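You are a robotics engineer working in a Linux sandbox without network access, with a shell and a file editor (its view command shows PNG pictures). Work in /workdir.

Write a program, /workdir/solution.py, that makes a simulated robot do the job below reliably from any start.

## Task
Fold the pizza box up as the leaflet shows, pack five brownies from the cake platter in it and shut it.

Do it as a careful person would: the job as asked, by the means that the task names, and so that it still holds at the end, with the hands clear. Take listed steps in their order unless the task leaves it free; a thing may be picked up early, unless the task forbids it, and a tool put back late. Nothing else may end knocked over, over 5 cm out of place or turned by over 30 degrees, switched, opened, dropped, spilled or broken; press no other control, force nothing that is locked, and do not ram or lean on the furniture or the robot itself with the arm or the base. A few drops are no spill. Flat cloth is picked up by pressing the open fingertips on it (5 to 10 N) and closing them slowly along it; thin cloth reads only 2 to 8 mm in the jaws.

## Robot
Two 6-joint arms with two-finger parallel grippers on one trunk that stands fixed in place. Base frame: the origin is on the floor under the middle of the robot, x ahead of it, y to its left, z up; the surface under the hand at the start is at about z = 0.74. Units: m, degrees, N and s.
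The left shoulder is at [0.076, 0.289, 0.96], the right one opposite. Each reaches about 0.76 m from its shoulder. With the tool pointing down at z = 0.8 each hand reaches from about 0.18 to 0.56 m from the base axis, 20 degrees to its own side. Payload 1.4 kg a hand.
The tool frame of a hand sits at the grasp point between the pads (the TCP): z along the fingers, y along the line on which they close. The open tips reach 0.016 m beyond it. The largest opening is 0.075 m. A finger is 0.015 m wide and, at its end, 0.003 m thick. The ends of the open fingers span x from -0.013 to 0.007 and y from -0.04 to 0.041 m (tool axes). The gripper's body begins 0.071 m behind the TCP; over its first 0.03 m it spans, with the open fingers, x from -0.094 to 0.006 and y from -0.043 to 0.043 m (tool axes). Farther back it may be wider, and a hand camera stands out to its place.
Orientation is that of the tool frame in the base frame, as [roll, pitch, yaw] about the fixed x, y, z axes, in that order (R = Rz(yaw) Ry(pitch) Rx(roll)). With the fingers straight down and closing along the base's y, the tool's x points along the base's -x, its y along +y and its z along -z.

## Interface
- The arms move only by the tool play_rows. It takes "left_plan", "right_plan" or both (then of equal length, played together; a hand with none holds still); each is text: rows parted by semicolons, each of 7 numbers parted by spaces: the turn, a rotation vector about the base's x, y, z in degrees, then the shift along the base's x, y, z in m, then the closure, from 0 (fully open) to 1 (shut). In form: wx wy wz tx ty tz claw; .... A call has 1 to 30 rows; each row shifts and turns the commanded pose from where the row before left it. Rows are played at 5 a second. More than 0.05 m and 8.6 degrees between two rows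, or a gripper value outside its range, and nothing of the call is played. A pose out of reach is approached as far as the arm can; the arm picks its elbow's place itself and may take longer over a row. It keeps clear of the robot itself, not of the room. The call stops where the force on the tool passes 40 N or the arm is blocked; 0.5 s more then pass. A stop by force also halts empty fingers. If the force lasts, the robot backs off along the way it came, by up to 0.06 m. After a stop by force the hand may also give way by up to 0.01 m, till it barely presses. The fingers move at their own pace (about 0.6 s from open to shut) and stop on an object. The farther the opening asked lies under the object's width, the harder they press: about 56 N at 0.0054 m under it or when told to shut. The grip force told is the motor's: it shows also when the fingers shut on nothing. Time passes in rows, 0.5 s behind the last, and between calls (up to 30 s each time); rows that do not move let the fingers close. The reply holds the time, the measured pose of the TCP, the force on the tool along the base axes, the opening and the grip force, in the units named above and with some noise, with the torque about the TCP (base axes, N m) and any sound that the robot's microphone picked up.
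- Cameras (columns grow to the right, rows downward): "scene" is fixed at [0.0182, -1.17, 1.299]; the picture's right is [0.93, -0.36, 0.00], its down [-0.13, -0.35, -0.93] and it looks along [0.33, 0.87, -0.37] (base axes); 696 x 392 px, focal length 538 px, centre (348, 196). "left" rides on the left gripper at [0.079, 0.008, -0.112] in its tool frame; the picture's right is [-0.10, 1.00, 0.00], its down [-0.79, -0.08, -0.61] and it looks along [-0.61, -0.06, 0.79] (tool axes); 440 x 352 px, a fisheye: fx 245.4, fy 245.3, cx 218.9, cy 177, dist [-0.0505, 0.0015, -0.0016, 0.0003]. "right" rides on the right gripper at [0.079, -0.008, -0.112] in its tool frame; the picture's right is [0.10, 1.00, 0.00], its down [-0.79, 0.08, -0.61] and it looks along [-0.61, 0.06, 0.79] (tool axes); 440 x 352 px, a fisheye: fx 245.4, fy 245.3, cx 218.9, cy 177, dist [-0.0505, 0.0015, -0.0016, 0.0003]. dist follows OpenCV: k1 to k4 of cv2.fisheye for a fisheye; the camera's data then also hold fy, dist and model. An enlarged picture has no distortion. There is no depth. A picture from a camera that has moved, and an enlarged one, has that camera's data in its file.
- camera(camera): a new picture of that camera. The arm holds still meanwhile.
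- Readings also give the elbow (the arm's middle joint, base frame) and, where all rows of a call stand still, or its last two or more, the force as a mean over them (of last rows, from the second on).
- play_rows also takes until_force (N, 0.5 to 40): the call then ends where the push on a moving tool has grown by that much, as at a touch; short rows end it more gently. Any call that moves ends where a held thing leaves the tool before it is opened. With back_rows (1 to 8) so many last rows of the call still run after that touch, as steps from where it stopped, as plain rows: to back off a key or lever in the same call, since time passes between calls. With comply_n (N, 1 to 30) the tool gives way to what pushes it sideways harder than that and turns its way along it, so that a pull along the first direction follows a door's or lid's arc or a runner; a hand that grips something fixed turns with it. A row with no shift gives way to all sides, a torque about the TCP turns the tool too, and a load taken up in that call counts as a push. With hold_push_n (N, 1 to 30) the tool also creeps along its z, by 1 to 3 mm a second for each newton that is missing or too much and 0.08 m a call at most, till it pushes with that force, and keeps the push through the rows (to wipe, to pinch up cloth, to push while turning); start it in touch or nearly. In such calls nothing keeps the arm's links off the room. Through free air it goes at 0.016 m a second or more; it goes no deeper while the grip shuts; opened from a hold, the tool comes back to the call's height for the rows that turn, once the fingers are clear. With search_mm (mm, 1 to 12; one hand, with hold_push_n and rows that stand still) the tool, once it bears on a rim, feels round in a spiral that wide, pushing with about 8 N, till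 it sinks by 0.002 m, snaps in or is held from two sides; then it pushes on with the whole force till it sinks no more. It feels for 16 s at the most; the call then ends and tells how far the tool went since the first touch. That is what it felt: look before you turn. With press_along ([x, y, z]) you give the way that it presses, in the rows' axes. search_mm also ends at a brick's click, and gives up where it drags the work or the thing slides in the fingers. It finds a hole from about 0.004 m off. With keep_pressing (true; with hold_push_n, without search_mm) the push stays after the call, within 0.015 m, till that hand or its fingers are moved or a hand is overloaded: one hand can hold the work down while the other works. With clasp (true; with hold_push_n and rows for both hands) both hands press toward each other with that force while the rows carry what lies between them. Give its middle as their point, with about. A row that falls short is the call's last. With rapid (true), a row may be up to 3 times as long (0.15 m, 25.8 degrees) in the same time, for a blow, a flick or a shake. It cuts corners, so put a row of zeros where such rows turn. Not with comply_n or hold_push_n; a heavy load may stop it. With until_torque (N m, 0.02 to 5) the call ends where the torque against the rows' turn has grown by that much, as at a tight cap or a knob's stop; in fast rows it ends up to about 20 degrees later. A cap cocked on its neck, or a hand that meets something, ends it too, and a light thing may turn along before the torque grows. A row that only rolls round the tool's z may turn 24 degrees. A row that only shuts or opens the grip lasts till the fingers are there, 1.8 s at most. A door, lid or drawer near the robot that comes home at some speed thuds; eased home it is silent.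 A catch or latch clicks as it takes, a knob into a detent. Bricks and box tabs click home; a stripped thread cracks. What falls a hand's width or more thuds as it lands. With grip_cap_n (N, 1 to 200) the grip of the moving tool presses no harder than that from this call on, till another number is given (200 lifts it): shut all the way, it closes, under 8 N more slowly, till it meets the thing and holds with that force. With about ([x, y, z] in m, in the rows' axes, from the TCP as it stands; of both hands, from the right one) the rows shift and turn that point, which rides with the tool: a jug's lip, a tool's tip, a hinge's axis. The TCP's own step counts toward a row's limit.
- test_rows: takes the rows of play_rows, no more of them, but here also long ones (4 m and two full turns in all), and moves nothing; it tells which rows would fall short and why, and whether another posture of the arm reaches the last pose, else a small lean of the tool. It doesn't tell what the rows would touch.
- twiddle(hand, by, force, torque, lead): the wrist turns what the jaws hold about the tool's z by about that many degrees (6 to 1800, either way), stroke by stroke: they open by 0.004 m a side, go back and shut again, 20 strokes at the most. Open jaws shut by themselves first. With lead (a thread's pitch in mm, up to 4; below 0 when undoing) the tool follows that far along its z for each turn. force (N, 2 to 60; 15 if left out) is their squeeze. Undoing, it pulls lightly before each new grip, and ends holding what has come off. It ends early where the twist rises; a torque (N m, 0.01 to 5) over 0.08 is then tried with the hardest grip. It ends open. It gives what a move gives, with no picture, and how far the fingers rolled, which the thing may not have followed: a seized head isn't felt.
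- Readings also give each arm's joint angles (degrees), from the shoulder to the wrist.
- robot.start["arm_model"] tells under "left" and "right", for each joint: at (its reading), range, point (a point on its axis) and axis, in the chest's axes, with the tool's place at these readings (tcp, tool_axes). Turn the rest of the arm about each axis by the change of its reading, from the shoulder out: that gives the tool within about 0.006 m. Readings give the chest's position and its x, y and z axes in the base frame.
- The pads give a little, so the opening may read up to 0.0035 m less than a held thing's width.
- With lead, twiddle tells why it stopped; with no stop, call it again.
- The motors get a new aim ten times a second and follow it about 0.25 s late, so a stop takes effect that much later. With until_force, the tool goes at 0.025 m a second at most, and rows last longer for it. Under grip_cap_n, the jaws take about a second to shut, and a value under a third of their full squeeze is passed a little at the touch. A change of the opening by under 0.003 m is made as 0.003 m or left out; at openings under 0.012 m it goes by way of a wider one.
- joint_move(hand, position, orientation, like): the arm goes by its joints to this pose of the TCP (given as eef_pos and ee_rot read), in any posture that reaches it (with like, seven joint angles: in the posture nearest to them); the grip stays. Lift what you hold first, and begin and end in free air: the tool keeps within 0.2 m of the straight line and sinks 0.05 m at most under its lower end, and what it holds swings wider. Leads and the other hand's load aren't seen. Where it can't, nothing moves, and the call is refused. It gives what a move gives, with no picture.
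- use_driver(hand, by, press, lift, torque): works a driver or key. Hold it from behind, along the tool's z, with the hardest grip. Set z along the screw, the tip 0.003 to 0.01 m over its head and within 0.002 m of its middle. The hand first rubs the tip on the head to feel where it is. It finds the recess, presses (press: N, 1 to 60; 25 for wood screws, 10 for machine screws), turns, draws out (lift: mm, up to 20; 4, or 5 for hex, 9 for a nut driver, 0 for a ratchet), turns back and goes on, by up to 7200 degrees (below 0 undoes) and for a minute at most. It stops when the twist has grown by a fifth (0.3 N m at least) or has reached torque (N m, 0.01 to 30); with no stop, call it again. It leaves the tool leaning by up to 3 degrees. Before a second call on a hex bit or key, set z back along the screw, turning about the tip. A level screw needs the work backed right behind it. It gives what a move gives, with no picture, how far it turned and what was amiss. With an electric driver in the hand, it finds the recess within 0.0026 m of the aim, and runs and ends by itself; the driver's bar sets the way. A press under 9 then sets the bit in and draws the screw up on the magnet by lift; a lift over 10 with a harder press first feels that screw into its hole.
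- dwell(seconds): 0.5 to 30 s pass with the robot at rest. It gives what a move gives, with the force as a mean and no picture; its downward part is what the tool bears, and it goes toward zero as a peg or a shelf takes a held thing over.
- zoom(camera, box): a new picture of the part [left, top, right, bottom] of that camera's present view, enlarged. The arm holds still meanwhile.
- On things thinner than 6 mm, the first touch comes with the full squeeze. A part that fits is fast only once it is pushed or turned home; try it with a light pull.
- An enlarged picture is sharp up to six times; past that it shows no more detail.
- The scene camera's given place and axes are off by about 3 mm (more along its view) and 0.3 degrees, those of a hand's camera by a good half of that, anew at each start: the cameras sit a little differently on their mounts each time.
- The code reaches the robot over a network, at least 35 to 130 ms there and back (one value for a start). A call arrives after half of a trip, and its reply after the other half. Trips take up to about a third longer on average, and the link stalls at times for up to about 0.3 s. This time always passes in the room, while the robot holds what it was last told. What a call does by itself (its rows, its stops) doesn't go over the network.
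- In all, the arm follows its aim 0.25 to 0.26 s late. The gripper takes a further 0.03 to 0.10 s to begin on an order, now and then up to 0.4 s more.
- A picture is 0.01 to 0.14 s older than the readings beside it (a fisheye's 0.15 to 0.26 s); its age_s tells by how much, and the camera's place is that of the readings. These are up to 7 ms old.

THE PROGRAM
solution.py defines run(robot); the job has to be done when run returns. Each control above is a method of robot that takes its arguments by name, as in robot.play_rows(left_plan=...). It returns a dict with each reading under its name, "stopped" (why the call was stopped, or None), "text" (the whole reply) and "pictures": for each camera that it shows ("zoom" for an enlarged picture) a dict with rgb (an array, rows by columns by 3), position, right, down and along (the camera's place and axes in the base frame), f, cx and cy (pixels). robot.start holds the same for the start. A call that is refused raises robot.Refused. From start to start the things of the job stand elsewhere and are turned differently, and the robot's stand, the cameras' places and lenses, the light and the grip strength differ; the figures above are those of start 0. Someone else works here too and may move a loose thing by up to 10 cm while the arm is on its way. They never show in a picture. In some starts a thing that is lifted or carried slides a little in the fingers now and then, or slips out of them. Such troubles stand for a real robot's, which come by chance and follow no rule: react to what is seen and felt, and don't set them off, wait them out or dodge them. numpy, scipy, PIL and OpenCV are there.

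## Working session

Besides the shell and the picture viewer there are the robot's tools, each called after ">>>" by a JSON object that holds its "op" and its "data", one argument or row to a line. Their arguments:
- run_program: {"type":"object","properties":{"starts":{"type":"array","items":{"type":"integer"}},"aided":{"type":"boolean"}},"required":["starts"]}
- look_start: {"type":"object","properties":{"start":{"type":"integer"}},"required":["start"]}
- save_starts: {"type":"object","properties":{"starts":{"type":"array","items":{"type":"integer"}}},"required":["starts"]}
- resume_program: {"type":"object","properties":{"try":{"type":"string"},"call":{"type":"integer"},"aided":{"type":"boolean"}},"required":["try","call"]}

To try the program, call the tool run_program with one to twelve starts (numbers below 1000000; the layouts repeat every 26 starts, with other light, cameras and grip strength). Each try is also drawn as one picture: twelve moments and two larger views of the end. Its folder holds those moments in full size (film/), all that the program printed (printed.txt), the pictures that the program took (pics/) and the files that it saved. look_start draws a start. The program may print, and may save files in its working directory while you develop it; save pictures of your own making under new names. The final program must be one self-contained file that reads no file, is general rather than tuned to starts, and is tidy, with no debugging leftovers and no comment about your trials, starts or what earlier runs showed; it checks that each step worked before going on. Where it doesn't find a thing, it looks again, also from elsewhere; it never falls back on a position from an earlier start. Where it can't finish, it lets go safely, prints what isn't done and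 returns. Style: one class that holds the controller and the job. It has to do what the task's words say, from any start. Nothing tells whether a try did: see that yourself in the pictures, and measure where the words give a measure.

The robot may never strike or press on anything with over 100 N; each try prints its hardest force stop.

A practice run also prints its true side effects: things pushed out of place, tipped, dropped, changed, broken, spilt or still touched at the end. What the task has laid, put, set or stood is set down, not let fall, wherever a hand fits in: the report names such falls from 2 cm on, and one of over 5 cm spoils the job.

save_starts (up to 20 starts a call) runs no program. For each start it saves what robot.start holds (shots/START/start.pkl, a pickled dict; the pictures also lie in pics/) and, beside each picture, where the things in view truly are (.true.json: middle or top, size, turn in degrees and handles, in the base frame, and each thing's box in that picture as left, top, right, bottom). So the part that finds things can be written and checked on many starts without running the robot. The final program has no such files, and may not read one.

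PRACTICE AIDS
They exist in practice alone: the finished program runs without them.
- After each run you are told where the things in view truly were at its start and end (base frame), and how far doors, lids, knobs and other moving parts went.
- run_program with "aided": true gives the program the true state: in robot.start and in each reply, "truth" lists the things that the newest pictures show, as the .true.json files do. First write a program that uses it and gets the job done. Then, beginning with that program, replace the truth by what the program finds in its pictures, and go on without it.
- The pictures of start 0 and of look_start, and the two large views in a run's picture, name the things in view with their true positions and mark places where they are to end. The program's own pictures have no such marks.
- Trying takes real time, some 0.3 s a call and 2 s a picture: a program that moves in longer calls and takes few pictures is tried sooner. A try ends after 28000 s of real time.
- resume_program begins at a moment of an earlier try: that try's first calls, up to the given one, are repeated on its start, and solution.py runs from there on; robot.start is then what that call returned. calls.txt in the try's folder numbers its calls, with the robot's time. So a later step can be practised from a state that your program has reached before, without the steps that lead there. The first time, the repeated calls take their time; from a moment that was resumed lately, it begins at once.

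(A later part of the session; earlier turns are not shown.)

```bash
cd /workdir; wc -l src/*.py; cat src/a_head.py
```

```text
   372 src/a_head.py
   265 src/b_see.py
   194 src/c_move.py
   175 src/d_job.py
   245 src/e_two.py
    85 src/f_wall.py
   200 src/g_lid.py
   167 src/h_pack.py
    91 src/i_shut.py
     4 src/z_run.py
  1798 total
"""Fold a pizza box from its flat blank, pack five brownies in it and shut it.

Frames: "base" is the robot's frame. The "box" frame sits on the table under the middle of the box's floor,
with X across the box (away from the robot), Y toward its front wall and Z up. Lengths are in m, forces in N,
angles in degrees except in the arm's joints and in the estimator's state, which are in radians.
"""
import re
from collections import namedtuple
from functools import partial
from itertools import product

import cv2
import numpy as np
from scipy.ndimage import center_of_mass, map_coordinates
from scipy.spatial.transform import Rotation

HANDS = ('left', 'right')
OTHER = {'left': 'right', 'right': 'left'}
SIDE = {'left': 1, 'right': -1}
EYE = X, Y, Z = np.eye(3)
SKEW = np.cross(EYE, EYE[:, None]).reshape(3, 9)
TABLE = 0.74
CARD = 0.003
OPEN = 0.075
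TIP = np.array([-0.001, 0, 0.016])      # between the fingers' ends, in the tool frame
HEEL = np.array([-0.094, 0, -0.071])    # the corner of the gripper's body that is opposite to the camera
FINGER = np.array([[x, y, z] for z, xs, ys in ((0.018, (-0.012, 0.009), (-0.002, 0.005)), (-0.06, (-0.06, 0.009), (-0.002, 0.025)))
                   for x in xs for y in ys])          # the corners of a wedge that holds a finger
NONE = np.zeros(3)


# ---------------------------------------------------------------- rotations

def vec(*values):
    return np.array(values, float)


def spin(rotvec):
    """Rotation matrix of a rotation vector in radians. Like the functions of the arms, it also takes stacks."""
    angle = np.sqrt(np.square(rotvec).sum(-1))[..., None, None] + 1e-12
    skew = (rotvec @ SKEW).reshape(*angle.shape[:-2], 3, 3) / angle
    return EYE + np.sin(angle) * skew + (1 - np.cos(angle)) * (skew @ skew)


def turn(axis, degrees):
    return spin(np.radians(degrees)[..., None] * axis)


def apply(matrix, vector):
    return (matrix @ vector[..., None])[..., 0]


def undo(matrix):
    return np.swapaxes(matrix, -1, -2)


def cross(a, b):
    a, b = np.asarray(a), np.asarray(b)
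    return a[..., [1, 2, 0]] * b[..., [2, 0, 1]] - a[..., [2, 0, 1]] * b[..., [1, 2, 0]]


def rotvec_of(matrix):
    return Rotation.from_matrix(matrix).as_rotvec()


def cos(degrees):
    return np.cos(np.radians(degrees))


def sin(degrees):
    return np.sin(np.radians(degrees))


def attitude(yaw=0, pitch=0, roll=0):
    """Tool pointing down. At yaw 0 it closes along Y, with its camera toward -X; pitch swings the tips to +X."""
    return turn(Z, yaw) @ turn(Y, -pitch) @ turn(X, roll) @ np.diag([-1.0, 1.0, -1.0])


# ---------------------------------------------------------------- the arms

UPPER_ARM, FOREARM, WRIST, ELBOW_BEND = 0.264, 0.25224, 0.074, np.radians(13.76)
WRIST_TO_TCP = vec(0.044, 0, 0.1663)
JOINT_RANGE = np.radians([[-148, 148], [-88, 118], [2, 175], [-88, 88], [-88, 88], [-118, 118]])
STIFFNESS = vec(80, 80, 80, 10, 10, 10)                    # of the motors, N m / rad
BORNE = np.triu(np.ones((6, 6))) * vec(0, 1.5, 1.0, 0.45, 0.4, 0.8)      # the links' masses that each joint bears
FLEX = 0.07                                                # of the links, as a share of the motors' give
MOST_STRAIN = 0.084                                        # a command farther from the tool counts as a blocked arm
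FRICTION_LAG = np.radians([0.23, 0.6, 0.36, 0.28, 0.35, 0.28])
# The robot keeps the commanded hand (these points of it, in the tool frame) away from a ledge of its trunk.
HULL = np.array([[x, side * y, z] for side in (-1, 1) for x, y, z in (
    (0.004, 0.04, 0.012), (0.004, 0.05, -0.03), (-0.035, 0.054, -0.029), (-0.093, 0.06, -0.063), (0.004, 0.061, -0.058),
    (-0.092, 0.023, -0.095), (0.004, 0.035, -0.104), (0.042, 0.003, -0.135), (0.097, 0.002, -0.124), (-0.052, 0.036, -0.203))])
LEDGE = vec(0, 0, 0.8295), vec(0.144, 1, 0.0255)           # its middle and half size
COLUMN = vec(0, 0, -0.03), vec(0.05, 0.06, 0.09)           # the same for the foot of each arm, from its root
POLE = vec(-0.055, 0)                                      # an upright between the arms
LEDGE_GAP = 0.024


def outside(points, middle, half):
    """How far points are from a box."""
    x, y, z = (np.abs(points[..., k] - middle[..., k]) - half[..., k] for k in range(3))
    return np.sqrt(sum(np.maximum(part, 0) ** 2 for part in (x, y, z))) + np.minimum(np.maximum(np.maximum(x, y), z), 0)


def finger_faces(width):
    """The wedge that holds both fingers, in the tool frame: outward normals and their distances."""
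    normals = np.array([[0, 0, 1], [1, 0, 0], [-1, 0, 0.6], [0, 1, 0.2], [0, -1, 0.2], [0, 0, -1]])
    lengths = np.linalg.norm(normals, axis=1)
    return normals / lengths[:, None], vec(0.016, 0.007, 0.0196, width / 2 + 0.0062, width / 2 + 0.0062, 0.071) / lengths


def forward(root, q):
    """TCP position and orientation, Jacobian, the joints' torque from the arm's weight, and spots on the forearm."""
    q = np.moveaxis(q, -1, 0)[..., None]
    swing = spin(q[0] * Z)
    outward, across, up = swing[..., 0], swing[..., 1], swing[..., 2]
    shoulder = root + 0.02 * outward
    elbow = shoulder + UPPER_ARM * (np.sin(q[1]) * outward + np.cos(q[1]) * Z)
    slope = q[1] + q[2] - ELBOW_BEND
    wrist = elbow + FOREARM * (np.sin(slope) * outward + np.cos(slope) * Z)
    link = swing @ spin((q[1] + q[2] + q[3]) * Y)
    centre = wrist + WRIST * link[..., 2]
    tool = link @ spin(q[4] * X) @ spin(q[5] * Z)
    tcp = centre + tool @ WRIST_TO_TCP
    points = np.stack([shoulder - 0.02 * outward, shoulder, elbow, wrist, centre, centre], -2)
    axes = np.stack([up, across, across, across, link[..., 0], tool[..., 2]], -2)
    jacobian = undo(np.concatenate([cross(axes, tcp[..., None, :] - points), axes], -1))
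    middles = np.stack([shoulder, (shoulder + elbow) / 2, (elbow + wrist) / 2, centre, centre, (centre + tcp) / 2], -2)
    moments = BORNE @ middles - BORNE.sum(1)[:, None] * points
    forearm = np.stack([wrist + share * (elbow - wrist) for share in (0, 0.2, 0.44)], -2)
    return tcp, tool, jacobian, (cross(moments, -9.8 * Z) * axes).sum(-1), forearm


def inverse(root, tcp, tool):
    """Joint angles for a TCP pose, and how many m of reach are to spare."""
    x, y, z = np.moveaxis(tcp - tool @ WRIST_TO_TCP - root, -1, 0)
    swing = np.arctan2(y, x)
    local = spin(-swing[..., None] * Z) @ tool
    pitch = np.arctan2(local[..., 0, 2], local[..., 2, 2]) % (2 * np.pi)
    out, up = np.hypot(x, y) - 0.02 - WRIST * np.sin(pitch), z - WRIST * np.cos(pitch)
    bend = np.arccos(np.clip((out ** 2 + up ** 2 - UPPER_ARM ** 2 - FOREARM ** 2) / (2 * UPPER_ARM * FOREARM), -1, 1))
    shoulder = np.arctan2(out, up) - np.arctan2(FOREARM * np.sin(bend), UPPER_ARM + FOREARM * np.cos(bend))
    elbow = bend + ELBOW_BEND
    q = np.stack([swing, shoulder, elbow, pitch - shoulder - elbow, -np.arcsin(np.clip(local[..., 1, 2], -1, 1)),
                  np.arctan2(local[..., 1, 0], local[..., 1, 1])], -1)
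    return q, UPPER_ARM + FOREARM - np.hypot(out, up)


# ---------------------------------------------------------------- the blank

Panel = namedtuple('Panel', 'parent hinge outward outline')


def make_panels():
    """The blank's panels as it lies flat, parents before their children."""
    def both(*half):
        return list(half) + [(-x, y) for x, y in half[::-1]]

    panels = {
        'floor': (None, (0, 0), (0, 1), both((0.0964, 0.1015), (0.0964, -0.1015))),
        'front wall': ('floor', (0, 0.1015), (0, 1), both((0.098, 0.1525), (0.098, 0.1015))),
        'wall top': ('front wall', (0, 0.1525), (0, 1), both((0.094, 0.1593), (0.094, 0.1525))),
        'inner wall': ('wall top', (0, 0.1593), (0, 1), both(
            (0.035, 0.2075), (0.037, 0.2105), (0.07, 0.2105), (0.072, 0.2075), (0.094, 0.2075), (0.094, 0.1593))),
        'back wall': ('floor', (0, -0.1015), (0, -1), both((0.097, -0.1015), (0.097, -0.1525))),
        'lid': ('back wall', (0, -0.1525), (0, -1), both((0.0935, -0.1525), (0.0935, -0.3457))),
        'flap': ('lid', (0, -0.3457), (0, -1), both((0.088, -0.3457), (0.076, -0.3887))),
    }
    for side, k in (('far', 1), ('near', -1)):
        for name, parent, hinge, outward, outline in (
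                ('side', 'floor', (0.0964, 0), (1, 0),
                 [(0.0964, 0.099), (0.148, 0.099), (0.148, -0.099), (0.0964, -0.099)]),
                ('front ear', side + ' side', (0.123, 0.098), (0, 1),
                 [(0.0995, 0.098), (0.0995, 0.1597), (0.136, 0.1597), (0.146, 0.14), (0.146, 0.098)]),
                ('back ear', side + ' side', (0.123, -0.098), (0, -1),
                 [(0.0995, -0.098), (0.0995, -0.157), (0.136, -0.157), (0.146, -0.137), (0.146, -0.098)]),
                ('wing', 'lid', (0.092, -0.265), (1, 0),
                 [(0.092, -0.159), (0.101, -0.1605), (0.109, -0.1655), (0.118, -0.1745), (0.1275, -0.1885),
                  (0.1355, -0.205), (0.1355, -0.322), (0.092, -0.34)])):
            panels[side + ' ' + name] = (parent, (k * hinge[0], hinge[1]), (k * outward[0], outward[1]),
                                         [(k * x, y) for x, y in outline])
    return {name: Panel(parent, vec(*hinge, 0), vec(*outward, 0), np.c_[outline, np.zeros(len(outline))])
            for name, (parent, hinge, outward, outline) in panels.items()}


def make_rim(spacing=0.005):
    """Points along all the panels' edges: panel number, place, direction along and out of the edge."""
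    rim = []
    for number, panel in enumerate(PANELS.values()):
        corners = panel.outline
        sense = np.sign(cross(corners, np.roll(corners, -1, 0)).sum())
        for a, b in zip(corners, np.roll(corners, -1, 0)):
            length = np.linalg.norm(b - a)
            count, along = int(length / spacing), (b - a) / length
            rim += [(number, a + (b - a) * (i + 0.5) / count, along, sense * cross(along, Z)) for i in range(count)]
    return [np.array(column) for column in zip(*rim)]


def make_stencils():
    """Each panel's shape on a grid of 1 mm, with the flat blank's origin at (400, 400)."""
    stencils = np.zeros((len(PANELS), 800, 800), np.uint8)
    for stencil, panel in zip(stencils, PANELS.values()):
        cv2.fillPoly(stencil, [np.round(panel.outline[:, :2] * 1000 + 400).astype(np.int32)], 1)
    return stencils.astype(bool)


def hangs_on(name, hinge):
    return name is not None and (name == hinge or hangs_on(PANELS[name].parent, hinge))


PANELS = make_panels()
NAMES = list(PANELS)
HINGES = NAMES[1:]
SIDES = ('far side', 'near side')
EARS = ('far back ear', 'near back ear', 'far front ear', 'near front ear')
SIDE_HEIGHT = 0.0516
# The panels that are pinched off the table: their breadth, the span of the jaws, and how far the hand leans over.
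PINCH = {'far side': (SIDE_HEIGHT, 0.07, 35), 'near side': (SIDE_HEIGHT, 0.07, 35), 'inner wall': (0.0482, 0.055, 29)}
WALL = ('front wall', 'wall top', 'inner wall')
SET = 25                                                   # rows that a crease is held for, so that it takes a set
SIDE_PUSH = 158, 13                                        # how far and how hard the sides are pushed
EAR_PUSH = {'back': 164, 'front': 128}                     # how far the ears are pushed; they spring back about half way
# The roll of the front wall, in steps: a fingertip's y and z, the tool's lean, the opening, the push and the lift that it
# takes, and which finger it is. Lengths are in mm.
WALL_X = -48
COME = (222, 60, 40, 0), (220, 10, 40, 0)
HOOK = ((218, 3, 40, 0), (218, 3, 40, 0, 0, -2), (217, 3, 40, 0, 0, -2), (214, 3, 40, 0, 1, -1), (198, 5, 40, 0, 2.5),
        (187, 24, 20, 0, 2.5), (172, 40, -3, 0, 2, -0.5), (154, 54, -15, 0, 2, -0.5), (135, 62, -20, 0, 2, -1),
        (118, 65, -20, 0, 2, -1.3))
DUCK = (125, 85, -15, 0), (175, 85, 0, 0), (215, 50, 25, 0), (205, 10, 45, 0), (170, 6, 45, 0)
RAISE = ((167, 5, 45, 0), (162, 13, 45, 0, 0.3, 2), (150, 26, 45, 0, 1.5, 3), (133, 38, 45, 0, 3, 2.5), (115, 43, 45, 0, 4, 1),
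         (102, 43, 45, 0, 4.5, 0))
SHIFT = (152, 40, 45, 0), (160, 64, 45, 40)
OVER = (135, 68, 45, 55, 1), (108, 76, 45, 55, 2), (82, 76, 45, 55, 2.5, -0.2)
PRESS = (75, 54, 25, 55, -2, -17),
HOLD = (107, 36, 25, 42, 0, -17, 1), (103, 36, 25, 42, 9, -9, 1)
EASE = (103, 36, 45, 42, 9, -3.5, 1),
FOLD = (103, 36, 25, 42, 9, -4, 1), (103, 29, -2, 34, 8, -9, 1)
DESCEND = (64, 19, 7, 28, -1.2, -2.6),
MOVED_BY = np.array([[hangs_on(name, hinge) for hinge in HINGES] for name in NAMES])
RIM_PANEL, RIM_POINT, RIM_ALONG, RIM_OUT = make_rim()
STENCILS = make_stencils()


def fold_blank(angles):
    """Rotation and shift that take each panel from the flat blank into the box frame, for hinge angles in rad."""
    turns, shifts = [np.eye(3)], [CARD / 2 * Z]
    for name, angle in zip(HINGES, angles):
        panel = PANELS[name]
        parent = NAMES.index(panel.parent)
        local = spin(angle * cross(panel.outward, Z))
        turns.append(turns[parent] @ local)
        shifts.append(shifts[parent] + turns[parent] @ (panel.hinge - local @ panel.hinge))
    return np.array(turns), np.array(shifts)


def cast(shape, origin, rays):
    """How far along each ray the first panel is met, in units of the ray's length; inf where there is none."""
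    nearest = np.full(len(rays), np.inf)
    for stencil, rotation, shift in zip(STENCILS, *shape):
        start, way = (origin - shift) @ rotation, rays @ rotation
        reach = -start[2] / np.where(np.abs(way[:, 2]) < 1e-9, 1e-9, way[:, 2])
        cell = np.clip((start[:2] + reach[:, None] * way[:, :2]) * 1000 + 400.5, 0, 799).astype(int)
        nearest = np.where(stencil[cell[:, 1], cell[:, 0]] & (reach > 0), np.minimum(nearest, reach), nearest)
    return nearest


def outline_from(shape, eye):
    """The edge points that are seen from eye: panel number, place, direction along the edge, and whether the
    surroundings rather than more card lie behind them."""
    turns, shifts = shape[0][RIM_PANEL], shape[1][RIM_PANEL]
    point, along, out = (np.einsum('nij,nj->ni', turns, v) for v in (RIM_POINT, RIM_ALONG, RIM_OUT))
    point, normal = point + shifts, turns[:, :, 2]
    aside = cross(along, point - eye)
    aside *= (np.where((aside * out).sum(1) < 0, -1, 1) / np.linalg.norm(aside, axis=1))[:, None]
    distance = np.linalg.norm(point - eye, axis=1)
    margin = (0.001 + distance * 0.012)[:, None] * aside
    outside, inside = (cast(shape, eye, point + k * margin - eye) for k in (1, -1))
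    gap = 0.012 / distance
    seen = (outside > 1 + gap) & (inside > 1 - gap) & np.isfinite(inside)
    point = point + CARD / 2 * np.sign((aside * normal).sum(1))[:, None] * normal
    return RIM_PANEL[seen], point[seen], aside[seen], along[seen], np.isinf(outside[seen])


# ---------------------------------------------------------------- pictures

def project(picture, points):
    """Pixels of points that are given in the axes of a fisheye camera."""
    radius = np.hypot(points[..., 0], points[..., 1]) + 1e-12
    angle = np.arctan2(radius, points[..., 2])
    scale = angle * np.polyval([*picture['dist'][::-1], 1], angle ** 2) / radius
    return np.stack([picture['f'] * points[..., 0] * scale + picture['cx'],
                     picture['fy'] * points[..., 1] * scale + picture['cy']], -1)


def sample(image, pixels):
    return map_coordinates(image, [pixels[..., 1], pixels[..., 0]], order=1, cval=0)


def colour_planes(rgb):
    """Red minus blue, the same as a share of both, and brightness."""
    smooth = cv2.GaussianBlur(rgb.astype(np.float32), (0, 0), 0.7)
    red, blue = smooth[..., 0], smooth[..., 2]
    return red - blue, (red - blue) / (red + blue + 8), smooth.max(2)


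def find_edges(planes, pixels, normals, reach):
    """Look along each normal for the step from card to its surroundings: offset, found, and open to view."""
    steps = np.arange(-reach - 3, reach + 3.01, 0.5)
    lines = pixels[:, None] + steps[:, None] * normals[:, None]
    tint, warmth, light = (sample(plane, lines) for plane in planes)
    drop = tint[:, 4:-8] - tint[:, 8:-4]
    valid = (warmth[:, :-12] > 0.14) & (warmth[:, 12:] < 0.12) & (light[:, 12:] > BLACK)
    best = (drop * valid * (1 - 0.3 * np.abs(steps[6:-6]) / reach)).argmax(1)
    rows, inner = np.arange(len(best)), np.clip(best, 1, drop.shape[1] - 2)
    before, peak, after = (drop[rows, inner + k] for k in (-1, 0, 1))
    offset = steps[inner + 6] + 0.5 * np.clip(0.5 * (before - after) / np.minimum(before - 2 * peak + after, -1e-3), -1, 1)
    middle = len(steps) // 2
    clear = (light[:, middle + 6] > DARK) & ((light[:, middle - 6] > DARK) | (warmth[:, middle - 6] > 0.14))
    return offset, valid[rows, inner] & (peak > 10) & (best == inner), clear


def find_fingertip(planes, pixel):
    """Apex of the dark finger that ends near pixel, or None unless it stands out against card all round."""
    left, top = np.round(pixel).astype(int) - 14
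    _, warmth, light = (cv2.resize(plane[top:top + 28, left:left + 28], None, fx=4, fy=4) for plane in planes)
    ground, finger = np.median(light[:16]), np.percentile(light[-16:], 10)
    dark = light < (ground + finger) / 2
    if ground < finger + 60 or dark[:16].any() or np.mean(warmth[~dark] > 0.14) < 0.93:
        return None
    labels = cv2.connectedComponents(dark.astype(np.uint8))[1]
    rows, columns = np.nonzero(labels == np.bincount(labels[dark]).argmax())
    return vec(left + (columns[rows < rows.min() + 4].mean() + 0.5) / 4 - 0.5, top + rows.min() / 4 - 0.5)


def find_cake(rgb):
    """Where a picture shows a brownie's top, which is redder than card."""
    red, green, blue = np.moveaxis(cv2.GaussianBlur(rgb.astype(np.float32), (0, 0), 1), -1, 0)
    return ((red - blue > 0.14 * (red + blue)) & (green - blue < 0.44 * (red - blue)) & (red > 70)).astype(np.float32)


def find_squares(mask, side):
    """Squares of this side in a mask: row, column, turn in degrees, and how well each stands out (1 at the best)."""
    half = side
    inside = np.abs(np.indices((2 * half + 1,) * 2) - half).max(0) / (side / 2)
    template = (np.clip((1 - inside) * side / 2 + 0.5, 0, 1) * 2 - (inside < 1.3)).astype(np.float32) / side ** 2
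    yaws = np.arange(-42, 46, 3)
    scores = np.array([cv2.filter2D(mask, -1, cv2.warpAffine(template, cv2.getRotationMatrix2D((half, half), float(yaw), 1),
                                                             template.shape)) for yaw in yaws])
    best, found = scores.max(0), []
    while best.max() > 0.45:
        row, column = np.unravel_index(best.argmax(), best.shape)
        peak = np.maximum(best - best.max() + 0.04, 0) * (np.abs(np.indices(best.shape).T - (row, column)).max(-1).T < side / 3)
        found.append((*center_of_mass(peak), yaws[scores[:, row, column].argmax()], best.max()))
        cv2.circle(best, (int(column), int(row)), int(0.85 * side), 0, -1)
    return np.reshape(found, (-1, 4))


BLACK, DARK = 22, 60
CARD_COLOUR = vec(220, 181, 127)
BROWNIE = vec(0.048, 0.048, 0.02)
PLATTER = 0.007                     # how high the brownies lie on it
WORK_DEPTH = 0.35                   # of the free strip of table in front of the platter

# The estimator's state. Per arm: joint offsets, sag per N m, shift of its root, shift and turn of its camera.
ARM = {'left': slice(0, 21), 'right': slice(21, 42)}
ARM_SPREAD = np.r_[np.radians([2, 2, 2, 4, 3, 3]), 0, 0.002, 0.002, 0.008, 0.008, 0.004, [0.006] * 3, [0.002] * 3, [0.004] * 3]
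BOX = slice(42, 45)                 # x, y and yaw of the box frame
FOLDS = slice(45, 59)               # the hinges' angles
WOBBLE = slice(59, 65)              # what the arm's model misses in a single picture
TILT = 65                           # how far the box is tipped on its front edge
WOBBLE_SPREAD = np.r_[[0.001] * 3, [0.004] * 3]
```

```bash
cd /workdir; cat src/f_wall.py; cat /tmp/x1.py; cat dev/wrap.py
```

```text
    # ------------------------------------------------------------ the front wall

    def wall_way(self, y, z, lean, width, push=0, lift=0, finger=-1):
        """The tip of the inner (-1) or outer (1) finger is at y, z across the front wall. Lengths are in mm."""
        return self.way(vec(WALL_X, y, z) / 1000, turn(X, -lean) @ attitude(), width / 1000,
                        TIP + finger * width / 2000 * Y, vec(0, -push, lift))

    def wall_choices(self):
        return [Choice(0, 'left', lambda: self.pinch_phases('inner wall', -0.022, attitude()) + self.roll_phases(), True)]

    def lift_inner_wall(self):
        """Pinch the inner wall till its edge stays off the table, so that a finger can get under it."""
        for _ in range(6):
            if self.pinch(self.arrange([Choice(0, 'left', partial(self.pinch_phases, 'inner wall', -0.022, attitude()))])):
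                return

    def heel_way(self, z, width, press=0, pitch=-27):
        """The jaws are astride of the rolled wall, so slanted that the heel of the gripper's body is over its top."""
        return self.way(vec(WALL_X, 98, z) / 1000, attitude(pitch=pitch), width / 1000, force=-press * Z, at=HEEL)

    def roll_phases(self):
        return [[self.wall_way(*step) for step in steps] for steps in (COME, HOOK, DUCK, RAISE, SHIFT, OVER, PRESS, HOLD, EASE, FOLD, DESCEND)
                ] + [[self.heel_way(16, 0, 27)], [self.heel_way(100, 27, pitch=0)]]

    def inner_tip(self):
        """Where the left hand's inner fingertip is in the box frame, in mm."""
        return 1000 * self.in_box('left', TIP - self.width('left') / 2 * Y)[0]

    def stroke(self, steps, step=0.012, still=1, **options):
        self.move({'left': [self.wall_way(*values) for values in steps]}, step, still, **options)

    def roll(self):
        """Roll the front wall over the ears. Tells whether its two layers have met."""
        self.settle({'left': self.arrange([Choice(0, 'left', self.roll_phases, True)]).phases()[0]}, 0.002)
        self.stroke(HOOK, still=0)                         # get under the inner wall and crease it
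        self.stroke(DUCK, 0.025, 0)
        self.stroke(RAISE, still=SET)                      # get under the front wall and stand it up
        self.stroke(SHIFT, 0.02, 0)
        self.stroke(OVER, 0.008)                           # lay the inner wall on the ears
        for _ in range(4):
            self.stroke(PRESS, 0.008)                      # pressed down, the ears stand the sides upright
            if self.inner_tip()[2] > 40:
                self.stroke(HOLD)                          # the outer finger pins them there with the front wall
                self.stroke(EASE)                          # relieved, the ears spring back against it
                self.stroke(FOLD)
            if self.inner_tip()[2] < 40:
                break
        self.stroke(DESCEND, 0.008)
        self.move({'left': [self.wall_way(80, 24, 2, 22, -1, -2), self.wall_way(92, 24, 2, 12, -1, -2)._replace(width=0)]},
                  step=0.008, still=4, grip_cap_n=20)
        if 0.012 < self.width('left') < 0.022:
            self.move({'left': [self.aim['left']]}, still=4, grip_cap_n=35)
        return self.width('left') < 0.016

    def lock(self):
        """With the jaws round the rolled wall, press its top down till the tabs click into their slots."""
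        heel = self.heel_way
        self.move({'left': [heel(24, 13, pitch=0), heel(26, 13, pitch=-14), heel(26, 13), heel(18, 13)]}, step=0.012, still=1)
        self.move({'left': [heel(18, 0)]}, still=4, grip_cap_n=12)
        for press in (22, 27, 32):
            if self.clicks < 2:
                self.move({'left': [heel(16, 0, press)]}, step=0.012, still=5)
        self.move({'left': [heel(16, 16, 29)] * (self.clicks >= 2) or [heel(20, 16)]}, step=0.012, still=5, grip_cap_n=200)
        self.move({'left': [heel(26, 27), heel(40, 27, pitch=-14)]}, step=0.02)

    def holds_wall(self):
        return 0.0065 < self.width('left') < 0.0102

    def fold_front_wall(self):
        self.clicks = 0
        for attempt in range(5):
            if self.angle('inner wall') < 12:
                self.lift_inner_wall()
            if self.roll():
                self.lock()
            self.settle({'left': [self.aim['left']._replace(width=0.027, wrench=np.zeros(6)), self.heel_way(100, 27, pitch=0)]},
                        0.03, grip_cap_n=200)
            self.disturb(0.003, 1)
            if self.clicks >= 2:
                for hinge in SIDES + EARS[2:] + WALL:
                    self.expect(hinge, 89.5, 2)
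                return
            self.inspect(dict(zip(WALL, ((45, 14), (40, 10), (30, 22)))))
        raise GiveUp('the front wall does not lock')
def steps(j):
    def way(press, side=0, w=0): return j.way(vec(WALL_X, 98, 28) / 1000, attitude(pitch=-27), w, force=-press * Z - side * Y, at=HEEL)
    def tell(t): A = j.robot.ang; print(t, 'WT%.0f IW%.0f FW%.0f w%.1f F%.0f c%d' % (A['wall top'], A['inner wall'], A['front wall'], 1e3 * j.width('left'), j.reading['left_contact_force'][2], j.clicks), end='; ')
    press = 26
    j.move({'left': [way(press)]}, step=0.012, still=5, grip_cap_n=8); tell('26')
    for k in range(9):
        press += 0.7 * (35 - j.reading['left_contact_force'][2]) if j.reading['left_contact_force'][2] > 15 else -3
        j.move({'left': [way(press, 10 * (k > 4))]}, step=0.004, still=25); tell('%d:%.0f' % (k, press))
        if j.clicks >= 2: break
def run(robot): main(robot, steps, '081')


# ---------------------------------------------------------------- DEV
import os, sys, pickle, glob, traceback
np.set_printoptions(precision=1, suppress=True, linewidth=220)
START = int(re.findall(r'start(\d+)', os.getcwd())[-1]) if 'start' in os.getcwd() else -1
START_DRY = '/dry' in os.getcwd()
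def short(n): return {'front wall':'FW','wall top':'WT','inner wall':'IW','back wall':'BW','lid':'L','flap':'FL'}.get(n) or n[0]+''.join(w[0] for w in n.split()[1:]).upper()
def own(n): return n[10:].replace('left', 'far').replace('right', 'near').replace('lid wing', 'wing').replace('lid flap', 'flap')
def pad(j):
    n = TILT + 1 - len(j.state); j.state = np.pad(j.state, (0, n)); j.spread = np.pad(j.spread, (0, n))
class Spy:
    def __init__(s, robot):
        s.r, s.start, s.n, s.Refused = robot, robot.start, 0, robot.Refused
        s.ang, s.seen, s.box, s.br, s.t, s.tilt = {}, {}, None, [], 0, 0; s.trace = [(0, 'start', {}, {a: b for a, b in robot.start.items() if a not in ('pictures', 'truth')})]; s.take(robot.start)
    def take(s, r):
        s.t = r.get('time_s', s.t); T = r.get('truth') or []
        s.seen = {own(t['name']): t['now'] for t in T if 'now' in t}; s.ang.update(s.seen)
        for t in T:
            if t['name'] == 'pizza box': s.box = vec(*t['centre'][:2], (t['yaw'] + 360) % 360 - 180); s.tilt = t['tilt']
        b = [t for t in T if t['name'] == 'brownie']
        if b: s.br = b
    def __getattr__(s, name):
        def f(**k):
            r = getattr(s.r, name)(**k); s.n += 1; s.take(r); s.last = r; s.trace.append((s.n, name, k, {a: b for a, b in r.items() if a not in ('pictures', 'truth')})); return r
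        return f
class Dev(PizzaBoxJob):
    SAVE = None
    def __init__(s, robot, resume=None):
        s.out = open('log.txt', 'w', buffering=1); s.snaps = {}; s.pics = []; s.told = {}
        super().__init__(Spy(robot))
        if resume:
            S = pickle.load(open(glob.glob('/workdir/runs/%s_start%d' % (resume, START))[0] + '/snaps.pkl', 'rb'))
            t = min(S, key=lambda t: abs(t - robot.start['time_s'])); d = pickle.loads(S[t]); s.robot.n = d.pop('n'); s.robot.ang = {**d.pop('ang'), **s.robot.ang}
            d['aim'] = {h: Way(*w) for h, w in d['aim'].items()}; d['bracing'] = set(d['bracing']); s.__dict__.update(d); pad(s); s.gain.update({h: g.mean() / g for h, g in s.__dict__.pop('grey', {}).items()}); s.snaps[t] = S[t]; s.say('resumed at call', s.robot.n, 't', t, robot.start['time_s'])
    def say(s, *a): print(*a, file=s.out)
    def keep(s):
        d = {k: v for k, v in s.__dict__.items() if k not in ('robot', 'out', 'snaps', 'pics', 'told', 'hold', 'out_dir')}
        d['aim'] = {h: tuple(w) for h, w in s.aim.items()}
        d['reading'] = {k: v for k, v in s.reading.items() if k != 'pictures'}
        s.snaps[s.robot.t] = pickle.dumps({**d, 'n': s.robot.n, 'ang': dict(s.robot.ang)})
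    def where(s):
        fr = [f for f in traceback.extract_stack() if f.name not in ('move', 'where', 'observe', 'head', 'settle', 'glide', 'look', 'plan', '<module>', 'run', 'main')]
        return '%s:%d' % (fr[-1].name[:9], fr[-1].lineno) if fr else ''
    def head(s):
        R = s.robot; ch = {n: v for n, v in R.seen.items() if abs(v - s.told.get(n, 0)) >= 1}; s.told.update(ch)
        b = '' if R.box is None else ' B%.0f,%.0f,%.1f%s' % (R.box[0] * 1e3, R.box[1] * 1e3, R.box[2], ' tilt%s' % R.tilt if R.tilt else '')
        if b == s.told.get('b'): b = ''
        else: s.told['b'] = b
        return '#%d t%.0f %s%s %s' % (R.n, R.t, s.where(), b, ' '.join('%s=%.0f' % (short(n), v) for n, v in ch.items()))
    def move(s, plans, *a, **k):
        ok = super().move(plans, *a, **k); o = ''
        if START_DRY:
            for h, w in plans.items():
                m = s.margin(h, stack(w))
                if m.min() < 2: o += ' MARG%s%.0f@%d/%d' % (h[0], m.min(), m.argmin(), len(m))
            g = s.between(s.occupied('left', s.aim['left'], True), s.occupied('right', s.aim['right'], True))
            if g < 5: o += ' GAP%.0f' % g
        for h in plans:
            p, T = s.in_box(h, TIP + (s.FINGERTIP(h) if hasattr(s, 'FINGERTIP') else 0)); F = np.array(s.reading[h + '_contact_force']) @ s.box_frame()[1]
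            o += ' |%s %.0f,%.0f,%.0f w%.1f g%.0f F%.0f,%.0f,%.0f' % (h[0], *p * 1e3, s.width(h) * 1e3, s.reading[h + '_gripper_force'], *F)
        x = [l for l in s.reading['text'].split('\n') if 'out of reach' in l or 'ound' in l[:8] or 'hear' in l or 'lick' in l]
        s.say(s.head() + o, (s.reading['stopped'] or '')[-110:], *[l[-150:] for l in x]); s.keep()
        return ok
    def rebase(s, *a, **k):
        super().rebase(*a, **k)
        if len(s.aim) == 2: s.keep()
    def observe(s, hand, picture):
        s.pics.append(dict(n=s.robot.n, hand=hand, pic=picture, state=s.state.copy(), spread=s.spread.copy(), reading={k: v for k, v in s.reading.items() if k not in ('pictures', 'truth')}, aim=dict(s.aim), sighted=set(s.sighted), ang=dict(s.robot.ang), box=s.robot.box))
        ok = super().observe(hand, picture); R = s.robot; e = s.state[BOX]
        A = ' '.join('%s~%.0f(%.0f)±%.0f' % (short(n), s.angle(n), R.ang.get(n, 0), s.doubt(n)) for n in HINGES if max(abs(s.angle(n)), abs(R.ang.get(n, 0))) > 1.5)
        s.say(s.head(), 'SEE', hand[0], 'ok' if ok else 'FAIL', '%.2f %d %s' % (s.match[0], s.match[1], 'anew' * s.match[2]), 'est %.0f,%.0f,%.1f' % (e[0] * 1e3, e[1] * 1e3, np.degrees(e[2])), A); s.keep()
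        return ok
    def plan(s, choices, places=None, *a):
        import time; t = time.process_time(); sc, c, p = r = super().plan(choices, places, *a); A = getattr(c.phases, 'args', ())[:4]
        eul = lambda T: Rotation.from_matrix(T @ np.diag([-1., 1, -1])).as_euler('zxy', degrees=True).round()
        if len(choices) > 1 or places is not None or s.where().startswith('arrange'): s.say('PLAN', s.where(), 's%.0f %s %s' % (sc, (p * [1e3, 1e3, 57.3]).round() if places is not None else '-', c.hand[0]), *[eul(x) if np.ndim(x) == 2 else x for x in A], 'cpu%.1f' % (time.process_time() - t))
        if sc < 0 and places is None and s.where().startswith('arrange'):
            for c2 in choices[:3]: s.say('   WHY', s.why(c2.hand, stack([w for ph in c2.phases() for w in ph])))
        return r
    def why(s, hand, way):
        q, give, spare = s.motor_angles(hand, way); tcp, tool, *_, balls = forward(s.root[hand], q + give); hull = tcp[..., None, :] + HULL @ undo(tool)
        P = dict(ledge=1e3 * (outside(hull, *LEDGE) - LEDGE_GAP - 0.012 * (np.abs(hull[..., 1]) > 0.22)).min(-1), col=1e3 * (outside(hull - s.root[hand], *COLUMN).min(-1) - LEDGE_GAP), spare=1e3 * spare, table=s.over_table(way), all=s.margin(hand, way))
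        for k, v in enumerate(np.degrees(np.minimum(q + give - JOINT_RANGE[:, 0], JOINT_RANGE[:, 1] - q - give)).T): P['j%d' % (k + 1)] = v
        return ' '.join('%s%.0f@%d' % (k + '=', v.min(), v.argmin()) for k, v in P.items() if v.min() < 8)
    def settle(s, plans, tolerance=0.002, **k):
        ok = super().settle(plans, tolerance, **k)
        if not ok: s.say('MISS', *['%s %.0f' % (h[0], 1e3 * np.linalg.norm(s.aim[h].tcp - w[-1].tcp)) for h, w in plans.items()])
        return ok
    def go(s, last=99):
        s.stage = getattr(s, 'stage', 0)
        for name, step in s.steps()[s.stage:last]:
            step(); s.stage += 1; s.mark('stage%d' % s.stage)
            if s.stage == 1: s.say('EDGES table %.3f platter %.3f loose' % (s.table_edge, s.platter_edge), np.array(s.loose) * [1e3, 1e3, 1, 10])
            pickle.dump(s.snaps, open('snaps.pkl', 'wb'))
    def mark(s, tag):
        R = s.robot; m = 'MARK %s #%d t%.0f ' % (tag, R.n, R.t) + ' '.join('%s=%.0f' % (short(n), v) for n, v in R.ang.items() if abs(v) > 1.5); s.say(m); START >= 0 and print(m if tag in ('stop', 'end') else ' '.join(m.split()[1:4]), end='; '); s.keep()
def main(robot, steps, resume=None, cls=None, retire=False):
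    j = (cls or Dev)(robot, resume)
    try: steps(j)
    except GiveUp as e: print('GIVEUP', e); j.say('GIVEUP', e)
    except Exception: print(traceback.format_exc()[-700:]); j.say(traceback.format_exc())
    if retire:
        try: j.mark('stop'); j.retire()
        except Exception: print(traceback.format_exc()[-700:]); j.say(traceback.format_exc())
    j.mark('end'); pickle.dump(j.robot.trace, open('trace.pkl', 'wb')); pickle.dump(j.snaps, open('snaps.pkl', 'wb')); pickle.dump([{**p, 'aim': {h: tuple(w) for h, w in p['aim'].items()}} for p in j.pics], open('pics.pkl', 'wb'))
```

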